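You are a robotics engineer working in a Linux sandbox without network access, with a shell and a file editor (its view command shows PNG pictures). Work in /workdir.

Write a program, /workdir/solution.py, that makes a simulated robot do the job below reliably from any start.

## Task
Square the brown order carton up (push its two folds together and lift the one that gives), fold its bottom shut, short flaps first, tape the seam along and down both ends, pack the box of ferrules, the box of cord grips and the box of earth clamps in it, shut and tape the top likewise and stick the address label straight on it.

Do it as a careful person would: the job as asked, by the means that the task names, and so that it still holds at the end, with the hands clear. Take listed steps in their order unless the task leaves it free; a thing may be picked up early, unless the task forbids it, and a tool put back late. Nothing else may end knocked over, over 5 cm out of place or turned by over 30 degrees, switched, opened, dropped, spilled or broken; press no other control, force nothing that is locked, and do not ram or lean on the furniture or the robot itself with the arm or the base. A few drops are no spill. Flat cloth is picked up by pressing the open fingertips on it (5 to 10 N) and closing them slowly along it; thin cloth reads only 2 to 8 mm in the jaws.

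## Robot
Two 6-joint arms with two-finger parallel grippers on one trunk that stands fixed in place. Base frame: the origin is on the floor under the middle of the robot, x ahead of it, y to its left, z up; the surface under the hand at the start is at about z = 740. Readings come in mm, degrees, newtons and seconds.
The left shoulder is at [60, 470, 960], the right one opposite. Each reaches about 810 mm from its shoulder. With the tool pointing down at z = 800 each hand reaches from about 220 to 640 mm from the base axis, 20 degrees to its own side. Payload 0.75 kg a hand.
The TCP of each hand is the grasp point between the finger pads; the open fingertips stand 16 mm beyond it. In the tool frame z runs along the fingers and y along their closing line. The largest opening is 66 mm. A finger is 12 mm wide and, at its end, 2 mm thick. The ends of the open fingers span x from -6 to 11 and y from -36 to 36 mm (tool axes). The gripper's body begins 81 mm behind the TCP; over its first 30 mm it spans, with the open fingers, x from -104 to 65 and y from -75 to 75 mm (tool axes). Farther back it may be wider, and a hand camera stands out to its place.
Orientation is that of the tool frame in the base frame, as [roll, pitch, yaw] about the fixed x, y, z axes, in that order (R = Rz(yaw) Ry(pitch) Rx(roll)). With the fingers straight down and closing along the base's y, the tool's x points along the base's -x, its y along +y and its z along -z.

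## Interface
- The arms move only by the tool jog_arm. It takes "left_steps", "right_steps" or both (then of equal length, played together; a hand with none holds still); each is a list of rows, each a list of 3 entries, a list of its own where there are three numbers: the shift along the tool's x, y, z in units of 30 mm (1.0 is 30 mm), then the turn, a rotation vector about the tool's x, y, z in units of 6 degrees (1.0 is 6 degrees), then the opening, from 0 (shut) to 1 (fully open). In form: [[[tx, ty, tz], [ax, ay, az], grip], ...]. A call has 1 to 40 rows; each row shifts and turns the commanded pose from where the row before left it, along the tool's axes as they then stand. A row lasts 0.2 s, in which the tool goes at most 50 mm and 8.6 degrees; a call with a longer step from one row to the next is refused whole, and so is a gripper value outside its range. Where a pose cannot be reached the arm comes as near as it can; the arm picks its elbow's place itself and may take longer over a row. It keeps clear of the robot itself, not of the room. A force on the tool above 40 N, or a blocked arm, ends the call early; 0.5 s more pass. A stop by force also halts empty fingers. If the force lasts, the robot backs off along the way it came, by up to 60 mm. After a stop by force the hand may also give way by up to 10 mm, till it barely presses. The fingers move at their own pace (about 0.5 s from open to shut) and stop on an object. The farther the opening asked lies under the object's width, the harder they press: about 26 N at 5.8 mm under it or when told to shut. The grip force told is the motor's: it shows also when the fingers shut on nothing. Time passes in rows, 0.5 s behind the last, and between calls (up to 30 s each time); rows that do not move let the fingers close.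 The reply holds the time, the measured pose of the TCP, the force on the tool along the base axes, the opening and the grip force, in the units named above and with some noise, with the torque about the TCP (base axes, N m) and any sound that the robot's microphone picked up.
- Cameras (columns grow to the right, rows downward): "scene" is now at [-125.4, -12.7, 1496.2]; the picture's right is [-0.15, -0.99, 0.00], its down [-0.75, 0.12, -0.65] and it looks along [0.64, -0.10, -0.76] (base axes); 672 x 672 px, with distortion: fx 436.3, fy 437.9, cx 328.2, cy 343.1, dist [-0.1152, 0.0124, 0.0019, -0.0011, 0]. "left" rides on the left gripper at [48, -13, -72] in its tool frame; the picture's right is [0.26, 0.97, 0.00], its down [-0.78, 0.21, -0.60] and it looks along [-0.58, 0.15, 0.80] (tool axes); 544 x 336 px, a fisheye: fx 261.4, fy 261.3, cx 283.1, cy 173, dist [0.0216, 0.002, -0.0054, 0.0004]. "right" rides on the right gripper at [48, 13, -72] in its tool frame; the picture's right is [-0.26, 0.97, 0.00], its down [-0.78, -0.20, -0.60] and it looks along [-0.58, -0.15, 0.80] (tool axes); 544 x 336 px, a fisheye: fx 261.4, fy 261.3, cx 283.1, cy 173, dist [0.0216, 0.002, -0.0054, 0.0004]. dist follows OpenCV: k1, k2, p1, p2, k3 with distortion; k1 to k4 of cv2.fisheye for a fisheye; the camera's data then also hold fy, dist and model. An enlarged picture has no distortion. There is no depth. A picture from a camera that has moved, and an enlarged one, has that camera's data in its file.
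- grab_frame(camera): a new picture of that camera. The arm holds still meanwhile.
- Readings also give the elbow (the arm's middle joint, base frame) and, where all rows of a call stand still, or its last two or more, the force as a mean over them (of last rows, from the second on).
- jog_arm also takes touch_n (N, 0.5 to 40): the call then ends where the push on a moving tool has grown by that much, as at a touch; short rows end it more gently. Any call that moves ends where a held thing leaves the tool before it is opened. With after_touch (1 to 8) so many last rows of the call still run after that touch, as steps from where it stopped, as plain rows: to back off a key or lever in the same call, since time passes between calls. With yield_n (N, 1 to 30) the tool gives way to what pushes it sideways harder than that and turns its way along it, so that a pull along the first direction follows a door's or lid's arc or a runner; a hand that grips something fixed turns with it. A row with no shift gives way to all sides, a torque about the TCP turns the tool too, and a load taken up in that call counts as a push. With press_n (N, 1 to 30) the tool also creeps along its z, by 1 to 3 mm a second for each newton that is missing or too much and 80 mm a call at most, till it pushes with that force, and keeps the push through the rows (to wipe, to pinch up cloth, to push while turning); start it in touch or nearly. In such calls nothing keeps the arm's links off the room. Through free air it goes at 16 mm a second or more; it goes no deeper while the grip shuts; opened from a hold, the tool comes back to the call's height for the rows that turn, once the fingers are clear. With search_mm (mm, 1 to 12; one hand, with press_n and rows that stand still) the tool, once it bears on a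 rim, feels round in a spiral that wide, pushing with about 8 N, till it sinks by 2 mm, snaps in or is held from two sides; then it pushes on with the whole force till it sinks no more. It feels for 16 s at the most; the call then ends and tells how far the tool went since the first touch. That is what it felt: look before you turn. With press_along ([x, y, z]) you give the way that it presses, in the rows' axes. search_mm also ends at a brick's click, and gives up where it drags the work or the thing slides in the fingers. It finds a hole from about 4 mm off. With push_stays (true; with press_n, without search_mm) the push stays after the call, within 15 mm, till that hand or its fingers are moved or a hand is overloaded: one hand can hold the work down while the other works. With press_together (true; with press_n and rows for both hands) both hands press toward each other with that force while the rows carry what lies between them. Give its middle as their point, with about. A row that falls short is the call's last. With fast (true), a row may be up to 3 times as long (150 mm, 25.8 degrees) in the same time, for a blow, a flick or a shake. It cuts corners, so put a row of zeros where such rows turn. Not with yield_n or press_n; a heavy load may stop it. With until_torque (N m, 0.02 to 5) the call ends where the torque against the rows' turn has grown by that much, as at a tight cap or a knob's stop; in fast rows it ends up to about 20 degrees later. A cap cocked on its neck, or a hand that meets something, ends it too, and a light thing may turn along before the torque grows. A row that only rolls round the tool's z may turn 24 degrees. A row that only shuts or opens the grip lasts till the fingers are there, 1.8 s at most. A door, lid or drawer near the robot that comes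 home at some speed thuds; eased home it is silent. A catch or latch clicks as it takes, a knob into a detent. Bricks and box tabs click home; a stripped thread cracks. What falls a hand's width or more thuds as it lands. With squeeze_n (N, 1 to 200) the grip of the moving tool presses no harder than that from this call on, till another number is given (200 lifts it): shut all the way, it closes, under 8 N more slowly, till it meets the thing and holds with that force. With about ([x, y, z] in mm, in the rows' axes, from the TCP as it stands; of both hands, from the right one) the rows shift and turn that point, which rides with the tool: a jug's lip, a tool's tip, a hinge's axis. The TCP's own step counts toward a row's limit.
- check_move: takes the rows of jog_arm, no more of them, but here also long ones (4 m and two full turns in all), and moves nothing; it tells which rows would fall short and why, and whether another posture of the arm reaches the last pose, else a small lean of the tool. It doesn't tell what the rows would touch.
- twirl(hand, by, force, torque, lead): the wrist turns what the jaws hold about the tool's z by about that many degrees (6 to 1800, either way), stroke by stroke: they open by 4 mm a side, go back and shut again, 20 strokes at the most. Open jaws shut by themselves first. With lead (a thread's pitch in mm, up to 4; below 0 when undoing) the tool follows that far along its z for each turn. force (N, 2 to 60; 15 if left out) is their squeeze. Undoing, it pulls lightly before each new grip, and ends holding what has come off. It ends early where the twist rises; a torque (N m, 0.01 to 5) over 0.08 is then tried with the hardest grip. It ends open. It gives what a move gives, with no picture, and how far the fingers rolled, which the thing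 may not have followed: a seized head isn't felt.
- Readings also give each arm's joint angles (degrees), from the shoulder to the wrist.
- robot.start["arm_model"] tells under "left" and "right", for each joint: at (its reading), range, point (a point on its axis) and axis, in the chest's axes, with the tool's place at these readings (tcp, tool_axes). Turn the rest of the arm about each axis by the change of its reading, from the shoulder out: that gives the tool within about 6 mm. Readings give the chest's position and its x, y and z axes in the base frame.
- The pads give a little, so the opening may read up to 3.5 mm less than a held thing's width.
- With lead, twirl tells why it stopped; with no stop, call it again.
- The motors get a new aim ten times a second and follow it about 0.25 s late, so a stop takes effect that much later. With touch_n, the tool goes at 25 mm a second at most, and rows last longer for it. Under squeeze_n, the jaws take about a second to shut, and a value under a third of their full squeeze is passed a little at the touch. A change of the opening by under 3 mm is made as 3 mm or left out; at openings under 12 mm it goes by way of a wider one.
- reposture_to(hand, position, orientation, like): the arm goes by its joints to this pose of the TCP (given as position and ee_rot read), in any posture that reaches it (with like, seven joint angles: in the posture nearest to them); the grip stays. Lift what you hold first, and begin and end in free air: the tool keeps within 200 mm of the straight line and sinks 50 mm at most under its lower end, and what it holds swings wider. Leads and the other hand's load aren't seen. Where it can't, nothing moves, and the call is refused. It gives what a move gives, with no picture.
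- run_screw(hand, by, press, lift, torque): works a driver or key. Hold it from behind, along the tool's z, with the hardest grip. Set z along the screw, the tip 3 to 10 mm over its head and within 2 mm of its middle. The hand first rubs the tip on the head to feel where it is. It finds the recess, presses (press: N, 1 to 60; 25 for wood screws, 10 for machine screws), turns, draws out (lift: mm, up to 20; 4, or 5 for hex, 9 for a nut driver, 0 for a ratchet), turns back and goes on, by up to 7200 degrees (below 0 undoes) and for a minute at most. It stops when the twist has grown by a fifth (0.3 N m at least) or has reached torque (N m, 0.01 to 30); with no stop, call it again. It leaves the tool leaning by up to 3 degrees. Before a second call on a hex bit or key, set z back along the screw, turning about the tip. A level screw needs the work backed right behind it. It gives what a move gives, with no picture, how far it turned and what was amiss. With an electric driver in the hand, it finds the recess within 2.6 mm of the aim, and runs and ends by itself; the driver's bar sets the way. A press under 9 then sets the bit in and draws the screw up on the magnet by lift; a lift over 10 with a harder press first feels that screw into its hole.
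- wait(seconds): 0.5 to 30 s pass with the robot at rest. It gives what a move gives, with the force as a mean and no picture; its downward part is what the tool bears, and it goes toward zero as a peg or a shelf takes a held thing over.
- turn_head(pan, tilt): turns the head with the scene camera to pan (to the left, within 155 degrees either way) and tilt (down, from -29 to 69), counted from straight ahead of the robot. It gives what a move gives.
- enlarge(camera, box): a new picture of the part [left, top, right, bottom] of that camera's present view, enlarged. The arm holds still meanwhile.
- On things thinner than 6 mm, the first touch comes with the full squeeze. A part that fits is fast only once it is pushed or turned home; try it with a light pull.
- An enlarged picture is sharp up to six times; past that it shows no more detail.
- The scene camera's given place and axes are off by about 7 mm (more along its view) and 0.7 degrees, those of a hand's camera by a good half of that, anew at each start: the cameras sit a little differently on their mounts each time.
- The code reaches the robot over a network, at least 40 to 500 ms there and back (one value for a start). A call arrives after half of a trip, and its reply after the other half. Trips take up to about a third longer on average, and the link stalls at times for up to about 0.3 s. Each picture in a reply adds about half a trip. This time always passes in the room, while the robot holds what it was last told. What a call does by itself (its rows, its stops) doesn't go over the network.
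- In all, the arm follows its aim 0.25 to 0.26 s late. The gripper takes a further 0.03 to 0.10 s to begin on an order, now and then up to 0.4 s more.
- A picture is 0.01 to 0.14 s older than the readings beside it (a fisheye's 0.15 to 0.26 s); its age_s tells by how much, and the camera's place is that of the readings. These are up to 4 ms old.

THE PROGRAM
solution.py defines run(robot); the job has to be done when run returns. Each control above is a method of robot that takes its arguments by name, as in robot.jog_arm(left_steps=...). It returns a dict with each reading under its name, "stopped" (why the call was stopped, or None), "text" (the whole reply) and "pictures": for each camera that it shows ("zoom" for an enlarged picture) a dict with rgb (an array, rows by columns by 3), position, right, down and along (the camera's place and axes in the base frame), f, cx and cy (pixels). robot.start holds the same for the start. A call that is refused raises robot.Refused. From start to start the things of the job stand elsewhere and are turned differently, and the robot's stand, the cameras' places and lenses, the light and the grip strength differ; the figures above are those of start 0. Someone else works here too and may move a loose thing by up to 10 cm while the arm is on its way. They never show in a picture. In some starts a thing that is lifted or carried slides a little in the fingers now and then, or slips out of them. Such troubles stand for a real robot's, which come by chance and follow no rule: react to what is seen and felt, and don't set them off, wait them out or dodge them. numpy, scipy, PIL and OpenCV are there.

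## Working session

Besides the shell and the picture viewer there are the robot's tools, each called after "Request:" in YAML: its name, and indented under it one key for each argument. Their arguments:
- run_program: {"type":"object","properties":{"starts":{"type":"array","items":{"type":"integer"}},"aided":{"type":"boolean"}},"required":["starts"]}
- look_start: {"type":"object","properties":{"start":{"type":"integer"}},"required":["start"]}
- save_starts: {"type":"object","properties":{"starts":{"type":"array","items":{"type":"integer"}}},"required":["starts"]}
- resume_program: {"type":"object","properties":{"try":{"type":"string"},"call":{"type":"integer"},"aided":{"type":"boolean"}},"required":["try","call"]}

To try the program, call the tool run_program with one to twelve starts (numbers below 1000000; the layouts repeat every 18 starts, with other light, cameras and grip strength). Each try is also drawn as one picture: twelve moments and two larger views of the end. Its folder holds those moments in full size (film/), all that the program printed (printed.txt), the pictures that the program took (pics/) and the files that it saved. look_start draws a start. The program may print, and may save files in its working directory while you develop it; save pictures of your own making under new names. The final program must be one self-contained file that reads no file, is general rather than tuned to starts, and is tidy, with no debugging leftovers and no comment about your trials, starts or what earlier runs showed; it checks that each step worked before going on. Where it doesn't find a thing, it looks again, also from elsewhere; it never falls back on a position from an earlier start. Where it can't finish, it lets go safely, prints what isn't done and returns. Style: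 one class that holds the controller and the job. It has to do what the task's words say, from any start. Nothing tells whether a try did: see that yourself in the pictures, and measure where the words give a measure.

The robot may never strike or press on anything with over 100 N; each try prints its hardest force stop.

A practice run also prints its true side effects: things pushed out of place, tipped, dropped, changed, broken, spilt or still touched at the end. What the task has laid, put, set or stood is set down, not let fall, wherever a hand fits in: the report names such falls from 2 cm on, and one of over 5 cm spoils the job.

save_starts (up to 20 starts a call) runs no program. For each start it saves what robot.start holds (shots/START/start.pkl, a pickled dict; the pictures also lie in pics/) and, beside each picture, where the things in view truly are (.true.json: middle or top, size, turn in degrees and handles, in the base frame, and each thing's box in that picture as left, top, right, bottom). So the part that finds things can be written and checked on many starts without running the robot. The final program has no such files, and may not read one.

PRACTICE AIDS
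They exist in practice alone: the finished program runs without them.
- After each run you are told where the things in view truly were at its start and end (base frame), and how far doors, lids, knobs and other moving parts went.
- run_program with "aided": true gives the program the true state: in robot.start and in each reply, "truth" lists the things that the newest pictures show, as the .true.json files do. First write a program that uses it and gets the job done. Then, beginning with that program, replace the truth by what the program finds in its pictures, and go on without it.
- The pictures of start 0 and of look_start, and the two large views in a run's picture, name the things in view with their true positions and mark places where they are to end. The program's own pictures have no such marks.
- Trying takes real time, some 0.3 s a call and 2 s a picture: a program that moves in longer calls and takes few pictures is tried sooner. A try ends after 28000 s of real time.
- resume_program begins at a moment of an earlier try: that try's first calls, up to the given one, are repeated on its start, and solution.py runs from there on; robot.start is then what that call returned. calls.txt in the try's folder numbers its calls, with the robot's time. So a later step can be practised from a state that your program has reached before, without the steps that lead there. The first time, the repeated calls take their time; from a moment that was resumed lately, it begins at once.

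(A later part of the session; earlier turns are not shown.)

```bash
cd /workdir; ls; wc -l src/*.py; cat solution.py; cat build.sh
```

```text
__pycache__
build.sh
ck
dev.py
harness.py
job.py
mont.py
pics
runs
shots
solution.py
src
start0
states
t1.py
tapelib.py
v
  271 src/a_head.py
  263 src/b_motion.py
  145 src/c_calib.py
  101 src/d_vision.py
  154 src/e_survey.py
  124 src/f_square.py
  109 src/g_flaps.py
  160 src/h_tape.py
   84 src/i_turn.py
  127 src/j_pack.py
   63 src/k_label.py
   60 src/z_run.py
 1661 total
import sys; sys.path.insert(0,'/workdir')
from harness import *
def run(robot):
    d=Dev(robot); d.verbose=('crease','put_in','stick_label','swivel','stroke','wedge'); d.go(tries=2)
#!/bin/sh
cd /workdir; cat src/[a-z]_*.py > job.py
```

```bash
cd /workdir; cat src/a_head.py src/b_motion.py
```

```text
"""Squares up, tapes, packs, shuts and labels an order carton with two soft arms.

Lengths are in mm, angles in degrees, forces in N, all in the base frame.  A hand's pose is the
place of its fingertips and the axes of its tool.
"""
import functools
import itertools
import re

import cv2
import numpy as np
from scipy.optimize import least_squares
from scipy.spatial.distance import cdist
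from scipy.spatial.transform import Rotation

X, Y, Z = np.eye(3)
SIDE = {'left': 1, 'right': -1}
TABLE = 740.0
TAPING_YAW = -10
TIP = np.array([2.0, 0.0, 16.0])
LIMITS = np.array([[-172, 172], [-100, 68], [6, 174], [-172, 172], [-102, 122], [-172, 172]], float)
STIFFNESS = np.array([75, 270, 110, 58, 70, 8.0])
SAG = np.array([0, -0.32, 0.36, 0, 0, 0])
FRICTION = np.array([0.08, 0.09, 0.37, 0.14, 0.18, 0.11])
DRAG = np.array([0, 0.58, 0, 0, 0, 0])
JOINT_STEP = np.array([4.5, 4.5, 5.5, 7, 7, 7])
PARK = np.array([0, -22, 110, 0, 92, 0.0])
SURVEY_POSTURES = ((67, 23, 100, -68, 33, -59), (75, 27, 91, -59, 78, -117), (52, 48, 54, -46, 109, -114),
                   (69, 53, 48, -53, 106, -76), (40, 36, 60, 10, 95, 103), (43, 45, 60, 60, 75, 27),
                   (10, 12, 114, 65, 57, 88), (-5, 20, 102, 58, 85, 70))
WOOD = np.array([205, 165, 105.0])
ROLLER = np.array([141.5, -50.5, 0])
BOXES = {'ferrules': (100, 50, 42), 'cord grips': (85, 55, 45), 'earth clamps': (110, 48, 40)}


def vec(*parts):
    return np.array(parts, float)


def norm(v):
    return float(np.linalg.norm(v))


def unit(v):
    return v / norm(v)


def sind(angle):
    return np.sin(np.radians(angle))


def cosd(angle):
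    return np.cos(np.radians(angle))


def heading(angle):
    return vec(cosd(angle), sind(angle), 0)


def bearing(v):
    return float(np.degrees(np.arctan2(v[1], v[0])))


def wrap(angle, period=360):
    return (angle + period / 2) % period - period / 2


def level(point, z):
    return vec(point[0], point[1], z)


def spin(vector):
    """The rotation matrix of a rotation vector."""
    return cv2.Rodrigues(np.radians(np.asarray(vector, float)))[0]


def turn_of(matrix):
    return np.degrees(Rotation.from_matrix(matrix).as_rotvec())


def frame(z, x):
    """Tool axes with the fingers along z and the hand camera on the side of x."""
    z = unit(z)
    x = unit(x - z * (x @ z))
    return np.column_stack([x, np.cross(z, x), z])


def lattice(*axes):
    return np.stack(np.meshgrid(*axes, indexing='ij'), -1).reshape(-1, len(axes)).astype(float)


GUN_PARTS = (np.array([vec(35, 7.5, z) + 55 * heading(angle) for angle in range(0, 360, 15) for z in (-24, 24)]),
             lattice((-153, -93, -33), (-29, -3), (-20, 16)),
             np.array([middle + 15 * heading(angle) + z * Z for middle in (vec(32, -35, 0), ROLLER)
                       for angle in range(0, 360, 30) for z in (-24, 24)]))


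def arm_chain(hand, q):
    """Fingertips, tool axes, and a point and the direction of each joint's axis."""
    sign = -SIDE[hand]
    shoulder = vec(60, 470 * SIDE[hand], 960)
    waist = spin(Z * sign * q[0])
    elbow = shoulder + waist @ spin(Y * q[1]) @ vec(60, 0, 300)
    forearm = waist @ spin(Y * (q[1] + q[2] - 90))
    wrist = elbow + 300 * forearm[:, 0]
    bent = forearm @ spin(X * sign * q[3]) @ spin(Y * q[4])
    axes = bent @ spin(X * sign * q[5]) @ np.column_stack([-Z, Y, X])
    points = np.array([shoulder, shoulder, elbow, wrist, wrist, wrist])
    directions = np.array([sign * Z, waist[:, 1], waist[:, 1], sign * forearm[:, 0], bent[:, 1], sign * bent[:, 0]])
    return wrist + axes @ (TIP + 199.7 * Z), axes, points, directions


def forward(hand, q):
    return arm_chain(hand, q)[:2]


def inverse(hand, tip, axes, flipped=None):
    """Joint angles for a pose, or None where it is out of reach.  The wrist is flipped if that turns it less."""
    sign = -SIDE[hand]
    wrist = tip - axes @ (TIP + 199.7 * Z) - vec(60, 470 * SIDE[hand], 960)
    span, upper = norm(wrist), np.hypot(60, 300)
    if not 40 < span < upper + 298:
        return None
    rise = np.degrees(np.arcsin(wrist[2] / span) + np.arccos((upper ** 2 + span ** 2 - 300 ** 2) / (2 * upper * span)))
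    pitch = 180 - rise - np.degrees(np.arccos((upper ** 2 + 300 ** 2 - span ** 2) / (600 * upper)))
    shoulder = 90 - rise - np.degrees(np.arctan2(60, 300))
    rest = (spin(Z * bearing(wrist)) @ spin(Y * pitch)).T @ axes @ np.column_stack([-Z, Y, X]).T
    roll, twist = np.degrees(np.arctan2([rest[1, 0], rest[0, 1]], [-rest[2, 0], rest[0, 2]]))
    bend = np.degrees(np.arccos(np.clip(rest[0, 0], -1, 1)))
    if abs(roll) > 115 if flipped is None else flipped:
        roll, bend, twist = wrap(roll + 180), -bend, wrap(twist + 180)
    q = vec(sign * bearing(wrist), shoulder, pitch - shoulder + 90, sign * roll, bend, sign * twist)
    return q if np.all((q > LIMITS[:, 0]) & (q < LIMITS[:, 1])) else None


def nearest(hand, tip, axes, near):
    """The joint angles for a pose that the arm gets to from near without swinging its wrist round, or None."""
    found = [q for q in (inverse(hand, tip, axes, flipped) for flipped in (False, True))
             if q is not None and abs(q - near)[[3, 5]].max() < 100]
    return min(found, key=lambda q: norm(q - near), default=None)


def joint_line(start, end, pace=1.0):
    count = int(np.max(abs(end - start) / JOINT_STEP) / pace) + 1
    return list(np.linspace(start, end, count + 1)[1:])


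@functools.lru_cache(None)
def hand_hull(hand, opening):
    """Points on the outside of a hand, from its fingertips in the tool's axes."""
    parts = [lattice((-18, 22), np.linspace(-75, 75, 7), (-72, -98)), lattice((-40, 12), (-28, 28), (-110, -130)),
             lattice((43, 59), -13 * SIDE[hand] + vec(-9, 9), (-72, -90))]
    parts += [lattice((x,), (-22, 0, 22), (z,)) for x, z in ((-102, -93), (-113, -116), (-72, -136), (-62, -113))]
    parts += [np.array([33 * heading(a) + z * Z for a in range(0, 360, 45)]) for z in (-140, -175, -215)]
    for back, side in itertools.product((0, 15, 33, 50, 66), (-1, 1)):
        across = side * (opening / 2 + vec(0.09 * back, 2 + 0.38 * back))
        parts.append(lattice((-3.5 - 0.28 * back, 7.5 + 0.34 * back), across, (16 - back,)))
    return np.vstack(parts) - TIP


def project(camera, points):
    local = (points - camera['position']) @ camera['axes']
    x, y = local[..., 0] / local[..., 2], local[..., 1] / local[..., 2]
    if camera.get('model') == 'fisheye':
        angle = np.arctan2(np.hypot(local[..., 0], local[..., 1]), local[..., 2])
        gain = angle * np.polyval([*camera['dist'][::-1], 1], angle ** 2) / (np.hypot(x, y) + 1e-12)
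        x, y = x * gain, y * gain
    elif camera.get('model') == 'radial':
        k1, k2, p1, p2, k3 = camera['dist']
        r2 = x * x + y * y
        gain = np.polyval([k3, k2, k1, 1], r2)
        x, y = x * gain + 2 * p1 * x * y + p2 * (r2 + 2 * x * x), y * gain + p1 * (r2 + 2 * y * y) + 2 * p2 * x * y
    return np.stack([camera['f'] * x + camera['cx'], camera.get('fy', camera['f']) * y + camera['cy']], -1)


def fisheye_rays(camera, pixels):
    """Directions through pixels of a hand camera, in that camera's axes."""
    lens = np.array([[camera['f'], 0, camera['cx']], [0, camera['fy'], camera['cy']], [0, 0, 1]])
    flat = cv2.fisheye.undistortPoints(pixels.reshape(-1, 1, 2).astype(float), lens, np.array(camera['dist'], float))
    return np.c_[flat.reshape(-1, 2), np.ones(len(pixels))]


def on_height(origin, rays, z):
    return origin + rays * ((z - origin[2]) / rays[:, 2])[:, None]


def sample(image, pixels):
    """Interpolated values of an image at pixels; zero outside it."""
    flat = pixels.reshape(-1, 2).astype(np.float32)
    padded = np.vstack([flat, np.zeros((-len(flat) % 256, 2), np.float32)]).reshape(-1, 256, 2)
    values = cv2.remap(image, padded, None, cv2.INTER_LINEAR)
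    return values.reshape(-1, *image.shape[2:])[:len(flat)].reshape(*pixels.shape[:-1], *image.shape[2:])


def climb(score, start, steps, rounds=3):
    """A local maximum of score, by steps along each parameter that are halved round by round."""
    best = np.array(start, float)
    top = score(best)
    for size in 0.5 ** np.arange(rounds):
        for _ in range(12):
            before = top
            for i, sign in itertools.product(np.flatnonzero(steps), (1, -1)):
                trial = best.copy()
                trial[i] += sign * size * steps[i]
                value = score(trial)
                if value > top:
                    best, top = trial, value
            if top == before:
                break
    return best, top


def carton_axes(carton):
    """Columns: along the long walls, across them, and toward the end whose flaps are worked on."""
    ahead = heading(carton['yaw'])
    left = np.cross(Z, ahead)
    if carton['lie'] == 'side':
        return np.column_stack([Z, left, -ahead]) @ spin((90 - carton['angle']) * Z)
    return np.column_stack((-left, Z, -ahead) if carton['lie'] == 'tube' else (ahead, left, Z))


def carton_faces(carton):
    """The walls and flaps as (corner, side, side).  Flaps are counted near, left, far, right."""
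    slant = 70 * heading(carton['angle'])
    corners = [-100 * X - slant, -100 * X + slant, 100 * X + slant, 100 * X - slant]
    other = 90 if carton['lie'] in ('side', 'upright') else 0
    faces = []
    for i, corner in enumerate(corners):
        side = corners[(i + 1) % 4] - corner
        out, hinge = unit(np.cross(Z, side)), 55 if i % 2 else 51.2
        faces.append((corner + 3.5 * out - hinge * Z, side, 2 * hinge * Z))
        for end, fold in ((Z, carton['flaps'][i]), (-Z, other)):
            face = cosd(fold) * out + sind(fold) * end
            faces.append((corner + hinge * end + 3.5 * face + 2 * unit(side), side - 4 * unit(side),
                          70.5 * (cosd(fold) * end - sind(fold) * out)))
    height = {'tube': 3.5 + slant[1], 'legs': 126, 'side': 103.5, 'upright': 57.5}[carton['lie']]
    faces = np.array(faces) @ carton_axes(carton).T
    faces[:, 0] += level(carton['centre'], TABLE + height)
    return faces


def block_faces(top, yaw, size):
    length, width, height = (spin(Z * yaw) * size).T
    corner = top - (length + width) / 2
    return np.array([(corner, length, width), (corner, length, -height), (corner, width, -height),
                     (corner + width, length, -height), (corner + length, width, -height)])


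def spots_on(faces):
    return (faces[:, :1] + lattice((0.15, 0.5, 0.85), (0.2, 0.8)) @ faces[:, 1:]).reshape(-1, 3)


def outline(faces, eye, spacing=9):
    """Points and directions on those edges of the faces that can be seen from eye."""
    corner, first, second = faces[:, 0], faces[:, 1], faces[:, 2]
    starts = np.vstack([corner, corner, corner + first, corner + second])
    spans = np.vstack([first, second, second, first])
    lengths = np.linalg.norm(spans, axis=1)
    counts = np.round(lengths / spacing + 0.013).astype(int)
    edge = np.repeat(np.arange(len(counts)), counts)
    part = (np.arange(len(edge)) - np.repeat(np.cumsum(counts) - counts, counts) + 0.5) / counts[edge]
    points = starts[edge] + part[:, None] * spans[edge]
    dual = np.linalg.inv(np.stack([first, second, np.cross(first, second)], -1))
    origin = np.einsum('fij,fj->fi', dual, eye - corner)[:, None]
    rays = (points - eye) @ dual.transpose(0, 2, 1)
    depth = -origin[..., 2] / (rays[..., 2] + 1e-15)
    hits = origin[..., :2] + depth[..., None] * rays[..., :2]
    seen = ~((abs(hits - 0.5) < 0.515).all(-1) & (depth > 0) & (depth < 0.995)).any(0)
    return points[seen], (spans / np.maximum(lengths, 1e-9)[:, None])[edge][seen]


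class Packer:
    """The controller of both arms, what it sees, and the job.  A step that fails raises RuntimeError."""

    def __init__(self, robot):
        self.robot = robot
        self.now = robot.start
        self.offset = {hand: np.zeros(6) for hand in SIDE}
        self.trim = {hand: np.zeros(6) for hand in SIDE}
        self.slack = {hand: np.zeros(6) for hand in SIDE}
        self.aim = {hand: self.joints(hand) for hand in SIDE}
        self.goal = {hand: (self.joints(hand), 66.0, np.zeros(3)) for hand in SIDE}
        self.adrift = set(SIDE)
        self.carried = {hand: np.zeros((0, 3)) for hand in SIDE}
        self.lever = {hand: np.zeros(3) for hand in SIDE}
        self.load = {hand: (np.zeros(3), 0) for hand in SIDE}
        self.holding = dict.fromkeys(SIDE)
        self.boxes, self.packed = {}, []
        self.gun_home = None
        self.scene_error = np.zeros(6)
        self.tint = np.ones(3)
        self.card_hue = 33.2
        self.obstacles = {'platform': (vec(-325, 0, 833), 0, 500, 900), 'unknown': (vec(600, 0, 862), 0, 400, 900)}

    # ------------------------------------------------------------------ moving the arms

    def joints(self, hand):
        return np.delete(self.now[hand + '_joint angles'], 2) + self.offset[hand]

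    def pose(self, hand):
        return forward(hand, self.joints(hand))

    def target(self, hand):
        return forward(hand, self.goal[hand][0])

    def width(self, hand):
        return self.now[hand + '_grip_width']

    def deflection(self, hand, q, force):
        """How far the soft joints give under the arm's weight, its load and a push at the end of its lever."""
        tip, axes, points, directions = arm_chain(hand, q)
        middle, weight = self.load[hand]
        torques = sum(np.cross(directions, tip + axes @ place - points) @ push
                      for place, push in ((self.lever[hand], force), (middle, weight * Z), (-130 * Z, 4.7 * Z)))
        torques[1] += np.cross(directions[1], points[2] - points[1]) @ Z * 9.5
        return SAG + np.degrees(torques / 1000 / STIFFNESS)

    def miss(self, hand):
        """How far the end of the hand's lever is from where it should be."""
        (tip, axes), (to, onto) = self.pose(hand), self.target(hand)
        return tip - to + (axes - onto) @ self.lever[hand]

    def plan_rows(self, hand, path):
        """Rows along a path of (joints, opening, force), whether each is too long, and the state after it."""
        aim, slack = self.aim[hand], self.slack[hand]
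        q, _, force = self.goal[hand]
        last = q + self.deflection(hand, q, force)
        rows = []
        for step in path:
            give = self.deflection(hand, step[0], step[2])
            loaded = step[0] + give
            slack = np.clip(slack + (loaded - last) / 0.08, -1, 1)
            before, (tip, axes) = aim, forward(hand, aim)
            aim, last = loaded - self.offset[hand] + self.trim[hand] + (FRICTION + DRAG * abs(give)) * slack, loaded
            aim[4] = np.copysign(max(abs(aim[4]), 2), aim[4])
            to, onto = forward(hand, aim)
            shift, turn = axes.T @ (to - onto @ TIP - tip) + TIP, turn_of(axes.T @ onto)
            most = 2 if aim[4] * before[4] < 0 else 12
            long = norm(shift) > 49 or norm(turn) > 8.5 or np.delete(abs(aim - before), 4).max() > most
            rows.append(([(shift / 30).tolist(), (turn / 6).tolist(), float(np.clip(step[1] / 66, 0, 1))], long, step, aim, slack))
        return rows

    def play(self, paths):
        """Runs joint paths together.  False where a force or a limit ended them early."""
        count = max(map(len, paths.values()))
        paths = {hand: path + path[-1:] * (count - len(path)) for hand, path in paths.items()}
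        while count:
            rows = {hand: self.plan_rows(hand, path[:40]) for hand, path in paths.items()}
            steps = {hand + '_steps': [row[0] for row in planned] for hand, planned in rows.items()}
            long = [i for planned in rows.values() for i, row in enumerate(planned) if row[1]]
            if long:
                self.split_row(paths, min(long))
                count += 1
                if count > 600:
                    raise RuntimeError('a move could not be cut into rows')
                continue
            self.now = self.robot.jog_arm(**steps)
            text = self.now['text']
            stopped = bool(self.now['stopped']) or 'out of reach' in text
            done = min(count, 40)
            if stopped:
                row = re.search(r'row (\d+)', text)
                done = int(np.clip(int(row.group(1)), 1, done)) if row else done
            for hand, planned in rows.items():
                self.goal[hand], self.aim[hand], self.slack[hand] = planned[done - 1][2:]
            if stopped:
                self.adrift.update(paths)
                if 'held thing left' not in text:
                    self.aim.update({hand: self.joints(hand) - self.offset[hand] for hand in paths})
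                    self.goal.update({hand: (self.joints(hand), self.goal[hand][1], np.zeros(3)) for hand in paths})
                    return False
            paths = {hand: path[done:] for hand, path in paths.items()}
            count -= done
        return True

    def split_row(self, paths, index):
        for hand, path in paths.items():
            before = path[index - 1] if index else (self.aim[hand] + self.offset[hand] - self.trim[hand],
                                                    self.goal[hand][1], np.zeros(3))
            path.insert(index, tuple((a + b) / 2 for a, b in zip(before, path[index])))

    def move(self, speed=12, turn=5, rest=1, left=None, right=None):
        """Straight moves through waypoints (fingertips, axes[, opening[, force]]); None keeps a part."""
        ways = {hand: way if isinstance(way, list) else [way]
                for hand, way in (('left', left), ('right', right)) if way is not None}
        last = {hand: (*self.target(hand), *self.goal[hand][1:]) for hand in ways}
        paths = {hand: [] for hand in ways}
        for i in range(max(map(len, ways.values()))):
            ends = {}
            for hand, way in ways.items():
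                given = (*way[min(i, len(way) - 1)], None, None)
                ends[hand] = [old if new is None else new for old, new in zip(last[hand][:3], given)]
                ends[hand].append(np.zeros(3) if given[3] is None else given[3])
            count = int(np.ceil(max(max(norm(end[0] - last[hand][0]) / speed, norm(end[3] - last[hand][3]) / 3,
                                        norm(turn_of(end[1] @ last[hand][1].T)) / turn, 1)
                                    for hand, end in ends.items())))
            for (hand, end), part in itertools.product(ends.items(), np.arange(1, count + 1) / count):
                tip, axes, opening, force = last[hand]
                axes = spin(part * turn_of(end[1] @ axes.T)) @ axes
                q = nearest(hand, tip + part * (end[0] - tip), axes, (paths[hand] or [self.goal[hand]])[-1][0])
                if q is None:
                    raise RuntimeError(f'the {hand} hand cannot reach {np.round(end[0])}')
                paths[hand].append((q, opening + part * (end[2] - opening), force + part * (end[3] - force)))
            last = ends
        if not self.play({hand: path + path[-1:] * rest for hand, path in paths.items()}):
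            raise RuntimeError('a hand was stopped')

    def feel(self, hand, pose, way):
        """Presses lightly on a face that should be at a pose, and returns how much farther along a way it is."""
        for depth in (3, 6, 9, 12):
            self.move(3, rest=2, **{hand: (pose[0] + depth * way, pose[1])})
            if self.miss(hand) @ way < -2.2:
                break
        return (self.pose(hand)[0] - pose[0]) @ way

    def grip(self, hand, opening, rows=3):
        q, _, force = self.goal[hand]
        return self.play({hand: [(q, opening, force)] * rows})

    def settle(self, *hands, within=1.8):
        """Makes up for what is left of sag and friction, with the hands in free air."""
        for _ in range(3):
            off = [hand for hand in hands if norm(self.pose(hand)[0] - self.target(hand)[0]) > within]
            if not off:
                break
            for hand in off:
                error = self.goal[hand][0] - self.joints(hand)
                self.trim[hand] += 0.8 * error
                self.slack[hand] = np.where(abs(error) > 0.12, np.sign(error), self.slack[hand])
            self.play({hand: [self.goal[hand]] * 2 for hand in off})

    def anchor(self, hand):
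        """Gives the arm an absolute command, so that later rows start from a known one."""
        read = self.joints(hand) - self.offset[hand]
        tip, axes = forward(hand, read)
        try:
            self.now = self.robot.reposture_to(
                hand=hand, position=(tip - axes @ TIP).tolist(), like=np.insert(read, 2, 0).tolist(),
                orientation=Rotation.from_matrix(axes).as_euler('xyz', degrees=True).tolist())
        except self.robot.Refused:
            return
        self.aim[hand] = read
        self.adrift.discard(hand)

    # ------------------------------------------------------------------ free ways

    def body(self, hand, q, opening):
        """Points on a hand, its load and the underside of its forearm."""
        tip, axes, joints, _ = arm_chain(hand, q)
        points = np.vstack([hand_hull(hand, round(opening)), self.carried[hand]]) @ axes.T + tip
        return np.vstack([points, np.linspace(joints[2], joints[3], 6) - 35 * Z])

    def clearance(self, hand, q, opening, ignore=()):
        """The least distance of an arm from the table, the things and the other arm."""
        points = self.body(hand, q, opening)
        other = 'left' if hand == 'right' else 'right'
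        least = min(points[:, 2].min() - TABLE, cdist(points, self.body(other, *self.goal[other][:2])).min() - 20)
        for name, (top, yaw, half_length, half_width) in self.obstacles.items():
            if name not in ignore:
                local = (points - top) @ spin(Z * yaw)
                gaps = np.c_[abs(local[:, :2]) - (half_length, half_width), local[:, 2]]
                least = min(least, (np.linalg.norm(np.maximum(gaps, 0), axis=1) + np.minimum(gaps.max(1), 0)).min())
        return least

    def route(self, hand, end, opening, pace):
        """The shortest clear way of the joints, straight or by way of raised postures."""
        start = self.goal[hand][0]
        need = min(15, *(self.clearance(hand, q, opening) - 3 for q in (start, end)))

        def raised(q):
            tip, axes = forward(hand, q)
            found = [nearest(hand, tip + lift * Z + aside * SIDE[hand] * Y, axes, q)
                     for lift, aside in ((50, 0), (110, 0), (180, 0), (260, 0), (110, 80), (200, 120))]
            return [[]] + [[q] for q in found if q is not None]

        ways = [[start, *first, *middle, *second, end]
                for first, second, middle in itertools.product(raised(start), raised(end), ([], [PARK]))]
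        for way in sorted(ways, key=lambda way: np.max(abs(np.diff(way, axis=0)) / JOINT_STEP, axis=1).sum()):
            path = [q for a, b in zip(way, way[1:]) for q in joint_line(a, b, pace)]
            if all(self.clearance(hand, q, opening) >= need for q in path):
                return path
        raise RuntimeError(f'no clear way for the {hand} hand')

    def travel(self, pace=1.0, **ends):
        """Takes hands through free air to (fingertips, axes, opening[, flipped wrist]) or (joints, opening)."""
        for _ in range(3):
            paths = {}
            for hand, end in ends.items():
                q, opening = end if len(end) == 2 else (inverse(hand, end[0], end[1], *end[3:]), end[2])
                if q is None:
                    raise RuntimeError(f'the {hand} hand cannot reach {np.round(end[0])}')
                path = self.route(hand, q, max(opening, self.goal[hand][1]), pace)
                if hand in self.adrift or any(step[4] * self.goal[hand][0][4] < 0 for step in path):
                    self.anchor(hand)
                self.trim[hand] = np.zeros(6)
                paths[hand] = [(step, opening, np.zeros(3)) for step in path + path[-1:]]
            if self.play(paths):
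                self.adrift.update(hand for hand in ends if norm(self.pose(hand)[0] - self.target(hand)[0]) > 7)
                return
            if 'out of reach' not in self.now['text']:
                break
        raise RuntimeError('a hand was stopped on its way')

    def approach(self, find, plan, seen=None):
        """Takes hands to the poses planned for a thing, and anew if it has been moved meanwhile."""
        thing = seen or find()
        for _ in range(3):
            ends = plan(thing)
            self.travel(**ends)
            before, thing = thing, find()
            if norm(thing['centre'] - before['centre']) < 10 and abs(wrap(thing['yaw'] - before['yaw'], 180)) < 7:
                self.settle(*ends)
                return thing
        raise RuntimeError('a thing does not stay where it is seen')

    def park(self, *hands):
        away = [hand for hand in hands or SIDE if norm(self.goal[hand][0] - PARK) > 1]
        if away:
            self.travel(**{hand: (PARK, 0 if self.holding[hand] else 66) for hand in away})

    def best_posture(self, hand, choices, ignore=(), margin=8):
        """The first choice whose poses (fingertips, axes, opening) are all in reach and clear, else the clearest."""
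        best = None
        for choice, poses in choices:
            joints = [inverse(hand, *pose[:2]) for pose in poses]
            if any(q is None or q[4] * np.sign(joints[0][4]) < 10 or q[2] < 25 for q in joints):
                continue
            gap = min(self.clearance(hand, q, pose[2], ignore) for q, pose in zip(joints, poses))
            if gap >= margin:
                return choice
            if gap > 0 and (best is None or gap > best[0]):
                best = (gap, choice)
```

```bash
cd /workdir; cat src/c_calib.py src/d_vision.py
```

```text
    # ------------------------------------------------------------------ pictures and calibration

    def camera(self, picture, error=np.zeros(6)):
        axes = np.column_stack([picture['right'], picture['down'], picture['along']])
        return dict(picture, position=picture['position'] + error[:3], axes=spin(error[3:]) @ axes)

    def look(self, centre, radius):
        """An enlarged picture round a point, with true camera place and even colours."""
        pixel = project(self.overview, centre)
        half = radius * self.overview['f'] / norm(centre - self.overview['position'])
        size = self.overview['rgb'].shape[1::-1]
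        box = np.clip(np.r_[pixel - half, pixel + half], 0, [*size, *size])
        reply = self.robot.enlarge(camera='scene', box=[int(edge) for edge in box])
        view = self.camera(reply['pictures']['zoom'], self.scene_error)
        view['rgb'] = (view['rgb'] * self.tint).astype(np.float32)
        return view

    def plan_view(self, views, points):
        """The colours at points, blended from the views that show them."""
        total, weights = np.zeros(points.shape), np.zeros(points.shape[:-1])
        for view in views:
            pixels = project(view, points)
            inside = np.minimum(pixels, np.subtract(view['rgb'].shape[1::-1], 1) - pixels).min(-1)
            weight = np.clip(inside, 0, 200) ** 2 * ((points - view['position']) @ view['axes'][:, 2] > 20)
            total += sample(view['rgb'], pixels) * weight[..., None]
            weights += weight
        return (total / np.maximum(weights, 1e-9)[..., None]).astype(np.float32)

    def table_grid(self, z=TABLE, step=1):
        xs, ys = np.arange(190, 780, step), np.arange(-720, 520, step)
        return lattice(xs, ys, (z,)).reshape(len(xs), len(ys), 3)

    def woody(self, image):
        hue, saturation, value = self.hsv(image, 1)
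        return (hue > 16) & (hue < 68) & (saturation > 0.14) & (saturation < 0.69) & (value > 75)

    def grain(self, image):
        grey = np.log(image.mean(2) + 10)
        band = cv2.GaussianBlur(grey, (0, 0), 1.2) - cv2.GaussianBlur(grey, (0, 0), 6)
        return band / np.sqrt(cv2.GaussianBlur(band * band, (0, 0), 8) + 1e-5)

    def match_grain(self, view, surface, reference, usable, reach, half=20):
        """Pairs of places where a hand camera and the scene camera show the same patch of the table."""
        image = self.plan_view([view], surface)
        whole = cv2.erode(self.woody(image).astype(np.uint8), np.ones((2 * half + 7,) * 2, np.uint8), borderValue=0)
        grain, pairs = self.grain(image), []
        for i, j in np.argwhere(whole[::16, ::16]) * 16:
            top, left = max(0, i - half - reach), max(0, j - half - reach)
            fit = cv2.matchTemplate(reference[top:i + half + reach + 1, left:j + half + reach + 1],
                                    grain[i - half:i + half + 1, j - half:j + half + 1], cv2.TM_CCOEFF_NORMED)
            _, peak, _, (u, v) = cv2.minMaxLoc(fit)
            found = (top + v + half, left + u + half)
            if peak > 0.45 and 0 < u < fit.shape[1] - 1 and 0 < v < fit.shape[0] - 1 and usable[found]:
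                fine = [(a - b) / (2 * (a + b - 2 * peak) - 1e-9) for a, b in (fit[[v - 1, v + 1], u], fit[v, [u - 1, u + 1]])]
                pairs.append((surface[i, j], surface[found] + vec(*fine, 0)))
        return np.array(pairs).reshape(-1, 2, 3)

    def register(self, picture, surface, reference, usable):
        """Rays of a hand camera and the places on the table that they truly meet, or None."""
        error = np.zeros(6)
        for reach, scale in ((48, 6), (16, 2), (5, 0.6)):
            view = self.camera(picture, error)
            pairs = self.match_grain(view, surface, reference, usable, reach)
            if len(pairs) < 12:
                return None
            rays, places = (pairs[:, 0] - view['position']) @ view['axes'], pairs[:, 1]

            def misses(trial):
                moved = self.camera(picture, trial)
                hits = on_height(moved['position'], rays @ moved['axes'].T, places[:, 2])
                return np.r_[(hits - places)[:, :2].ravel(), scale * trial / (15, 15, 15, 4, 4, 4)]

            for width in (3 * scale, scale):
                error = least_squares(misses, error, loss='cauchy', f_scale=width).x
        good = np.flatnonzero(np.linalg.norm(misses(error)[:-6].reshape(-1, 2), axis=1) < 1)
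        if len(good) < max(30, 0.4 * len(pairs)):
            return None
        good = good[np.linspace(0, len(good) - 1, 30).astype(int)]
        return rays[good], places[good]

    def fingertip_rays(self, pictures):
        """Rays to the outer corners of both open fingertips, which all pictures of a hand share."""
        grey = np.percentile([picture['rgb'].mean(2) for picture in pictures], 70, axis=0)
        dark = (grey < 0.55 * np.median(grey[40:100, 200:340])).astype(np.uint8)
        dark[:70] = dark[:, :120] = dark[:, -120:] = 0
        _, labels, stats, _ = cv2.connectedComponentsWithStats(cv2.morphologyEx(dark, cv2.MORPH_OPEN, np.ones((2, 2))))
        fingers = sorted(np.argsort(-stats[1:, 4])[:2] + 1, key=lambda label: stats[label, 0])
        corners = []
        for label, inward in zip(fingers, (1, -1)):
            pixels = np.argwhere(labels == label)[:, ::-1]
            corners.append(pixels[np.argmin(pixels @ (-0.5 * inward, 1))])
        return fisheye_rays(pictures[0], np.array(corners)) if len(corners) == 2 else None

    def calibrate(self, views, flat):
        """Finds the joints' offsets and the cameras' errors from the wood grain that all cameras see."""
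        surface = self.table_grid()
        across, along, _ = np.moveaxis((surface - flat['centre']) @ spin(Z * flat['yaw']), -1, 0)
        card = (abs(along) < 172) & (abs(across) < 127)
        surface[card, 2] = np.interp(along[card], (-170, 30, 170), (749, 753, 747))
        image = self.plan_view(views, surface)
        reference = self.grain(image)
        usable = cv2.erode(self.woody(image).astype(np.uint8), np.ones((31, 31), np.uint8))
        sights, mounts, corners = [], {}, {}
        for hand in SIDE:
            pictures = []
            for posture in SURVEY_POSTURES:
                self.travel(**{hand: (vec(*posture), 66)})
                self.grip(hand, 66, rows=1)
                picture = self.robot.grab_frame(camera=hand)['pictures'][hand]
                pictures.append(picture)
                read = self.joints(hand) - self.offset[hand]
                tip, axes = forward(hand, read)
                mounts[hand] = (axes.T @ (picture['position'] - tip), axes.T @ self.camera(picture)['axes'])
                found = self.register(picture, surface, reference, usable)
                if found:
                    sights.append((hand, read, mounts[hand], *found))
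            self.park(hand)
            corners[hand] = self.fingertip_rays(pictures)
        if any(sum(sight[0] == hand for sight in sights) < 4 for hand in SIDE):
            return False
        eye = views[0]['position']

        def misses(values):
            scene, arms = values[:6], dict(zip(SIDE, values[6:].reshape(2, 12)))
            out = [values / np.r_[5, 5, 5, 0.6, 0.6, 0.6, np.tile([3] * 6 + [4] * 3 + [0.4] * 3, 2)]]
            for hand, read, (place, turn), rays, places in sights:
                tip, axes = forward(hand, read + arms[hand][:6])
                hits = on_height(tip + axes @ (place + arms[hand][6:9]),
                                 rays @ (axes @ spin(arms[hand][9:]) @ turn).T, places[:, 2])
                true = on_height(eye + scene[:3], (places - eye) @ spin(scene[3:]).T, places[:, 2])
                out.append((hits - true)[:, :2].ravel() / 1.5)
            for hand, (place, turn) in mounts.items():
                if corners[hand] is not None:
                    hits = on_height(place + arms[hand][6:9], corners[hand] @ (spin(arms[hand][9:]) @ turn).T, 0)
                    out.append((hits[:, :2] - [(5.4, -33.9), (5.4, 33.1)]).ravel() / 0.5)
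            return np.concatenate(out)

        fit = least_squares(misses, np.zeros(30), loss='soft_l1')
        if np.median(abs(fit.fun)) > 1:
            return False
        self.scene_error = self.scene_error + fit.x[:6]
        for hand, arm in zip(SIDE, fit.x[6:].reshape(2, 12)):
            self.offset[hand] = arm[:6]
        return True

    # ------------------------------------------------------------------ finding things

    def hsv(self, image, blur):
        return cv2.split(cv2.cvtColor(cv2.GaussianBlur(image, (0, 0), blur), cv2.COLOR_RGB2HSV))

    def card_map(self, image):
        """1 on card and tape, -1 on other things, 0 where a hand or the platform is in the way; and where none is."""
        hue, saturation, value = self.hsv(image, 1.5)
        card = np.where((hue < 20) | (saturation < 0.3), -1, np.clip((self.card_hue + 1.3 - hue) / 0.8, -1, 1))
        black = cv2.morphologyEx(np.uint8((saturation < 0.27) & (value < 115)), cv2.MORPH_OPEN, np.ones((5, 5)))
        clear = np.float32(1 - cv2.dilate(black, np.ones((11, 11))))
        return np.float32(card * clear), clear

    def edge_field(self, image, scale, card=0, clear=1):
        """Per pixel, how clear an edge is there, as the cosine and sine of twice its direction, and if it is in view."""
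        blank = np.zeros(image.shape[:2], np.float32)
        smooth = cv2.GaussianBlur(np.dstack([np.log(image + 12), blank + 0.1 * card]), (0, 0), scale)
        gx, gy = (cv2.Sobel(smooth, -1, *order) * scale / 8 for order in ((1, 0), (0, 1)))
        xx, yy, xy = (gx * gx).sum(2), (gy * gy).sum(2), (gx * gy).sum(2)
        field = np.dstack([yy - xx, -2 * xy]) * (clear / (xx + yy + 0.06 ** 2))[..., None]
        return cv2.GaussianBlur(np.dstack([field, blank + clear]), (0, 0), 0.7 * scale)

    def agreement(self, view, field, points, directions, shifts=np.zeros((1, 3))):
        """How much of some edges the picture shows and how much it could show, for each of some shifts."""
        pixels = project(view, points)
        along = project(view, points + directions) - pixels
        twice = (along[:, 0] + 1j * along[:, 1]) ** 2
        twice /= np.sqrt(abs(twice)) + 1e-9
        twice /= np.maximum(1, np.exp(-cdist(pixels, pixels, 'sqeuclidean') / 100) @ abs(twice) / 2)
        seen = sample(field, project(view, points + shifts[:, None]))
        return seen[..., 0] @ twice.real + seen[..., 1] @ twice.imag, (0.15 + 0.85 * seen[..., 2]) @ abs(twice) + 1e-9

    def sweep(self, view, field, faces_at, paint, start, reach, swing, keep=3):
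        """The likeliest places (x, y, yaw) of a shape, within reach and swing of start."""
        span = np.arange(-reach, reach + 1, 5)
        shifts = lattice(span, span, (0,))
        found = []
        for yaw in start[2] + np.arange(-swing, swing + 1, 4):
            faces, painted = faces_at(vec(start[0], start[1], yaw))
            seen, most = self.agreement(view, field, *outline(faces, view['position'], 14), shifts)
            scores = seen / most + 0.5 * sample(paint, project(view, spots_on(painted) + shifts[:, None])).mean(1)
            found.append((scores.max(), vec(*(start[:2] + shifts[scores.argmax(), :2]), yaw)))
        return [place for _, place in sorted(found, key=lambda item: -item[0])[:keep]]

    def silhouette(self, view, faces):
        shape = np.zeros(view['rgb'].shape[:2], np.uint8)
        for corners in project(view, faces[:, :1] + vec((0, 0), (1, 0), (1, 1), (0, 1)) @ faces[:, 1:]):
            cv2.fillConvexPoly(shape, np.int32(16 * corners), 1, cv2.LINE_8, 4)
        return shape

    def fit_carton(self, view, guess, reach, swing, loose):
        """The carton that fits a view best, and how well.  loose maps flaps to the range of their folds."""
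        def shaped(values):
            rest = values[3:] if len(values) > 3 else (guess['angle'], *guess['flaps'])
            return dict(guess, centre=vec(values[0], values[1], 0), yaw=values[2], angle=rest[0], flaps=list(rest[1:]))

        def measure(values, field):
            faces = carton_faces(shaped(values))
            seen, most = self.agreement(view, field, *outline(faces, view['position']))
            return seen[0], most[0], np.minimum(sample(card, project(view, spots_on(faces))), 0).sum()

        def score(values, field):
            seen, most, astray = measure(values, field)
            return seen - 0.2 * most + 5 * astray - 0.02 * (values[3] - guess['angle']) ** 2

        card, clear = self.card_map(view['rgb'])
        wide, coarse, fine = (self.edge_field(view['rgb'], scale, card, clear) for scale in (2.5, 2, 1))
        steps = vec(3, 3, 1.5, 2 * (guess['angle'] > 10), *[4 * (i in loose) for i in range(4)])
        fits = []
        for place in self.sweep(view, wide, lambda v: [carton_faces(shaped(v))] * 2, card,
                                vec(*guess['centre'][:2], guess['yaw']), reach, swing):
            values = climb(lambda v: score(v, coarse), np.r_[place, guess['angle'], guess['flaps']],
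                           steps * (np.arange(8) < 4), 2)[0]
            for i, (low, high) in loose.items():
                trials = [np.where(np.arange(8) == 4 + i, fold, values) for fold in np.arange(low, high + 1, 2.5)]
                values = max(trials, key=lambda v: score(v, fine))
            fits.append((score(values, fine), values))
        values = climb(lambda v: score(v, fine), max(fits, key=lambda fit: fit[0])[1], steps / 2)[0]
        seen, most, _ = measure(values, fine)
        shape = self.silhouette(view, carton_faces(shaped(values)))
        ring = cv2.dilate(shape, np.ones((31, 31))) > cv2.dilate(shape, np.ones((5, 5)))
        fill = (card[shape > 0].sum() / (clear[shape > 0].sum() + 1) - card[ring].sum() / (clear[ring].sum() + 1)) / 2
        self.parts = (seen / most, fill)
        return shaped(values), seen / most * np.clip((fill - 0.3) / 0.45, 0, 1)

    def fit_block(self, view, size, z, start, reach, swing, paint):
        """The place (x, y, yaw) of a block whose top is at z and has the colour that paint marks, and how well it fits."""
        def faces_at(values):
            return block_faces(level(values, z), values[2], size)[:5 if size[2] else 1]

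        def score(values):
            faces = faces_at(values)
            seen, most = self.agreement(view, fine, *outline(faces[:1], view['position'], 4))
            inside = faces[0, 0] + lattice(np.linspace(0.08, 0.92, 5), np.linspace(0.1, 0.9, 4)) @ faces[0, 1:]
            return seen[0] / most[0] * min(1, 0.3 + sample(paint, project(view, inside)).mean())

        fine = self.edge_field(view['rgb'], 1.2)
        places = self.sweep(view, self.edge_field(view['rgb'], 2.5), lambda v: (faces_at(v), faces_at(v)[:1]), paint,
                            start, reach, swing, keep=5)
        return max((climb(score, place, (2, 2, 2)) for place in places), key=lambda fit: fit[1])
```

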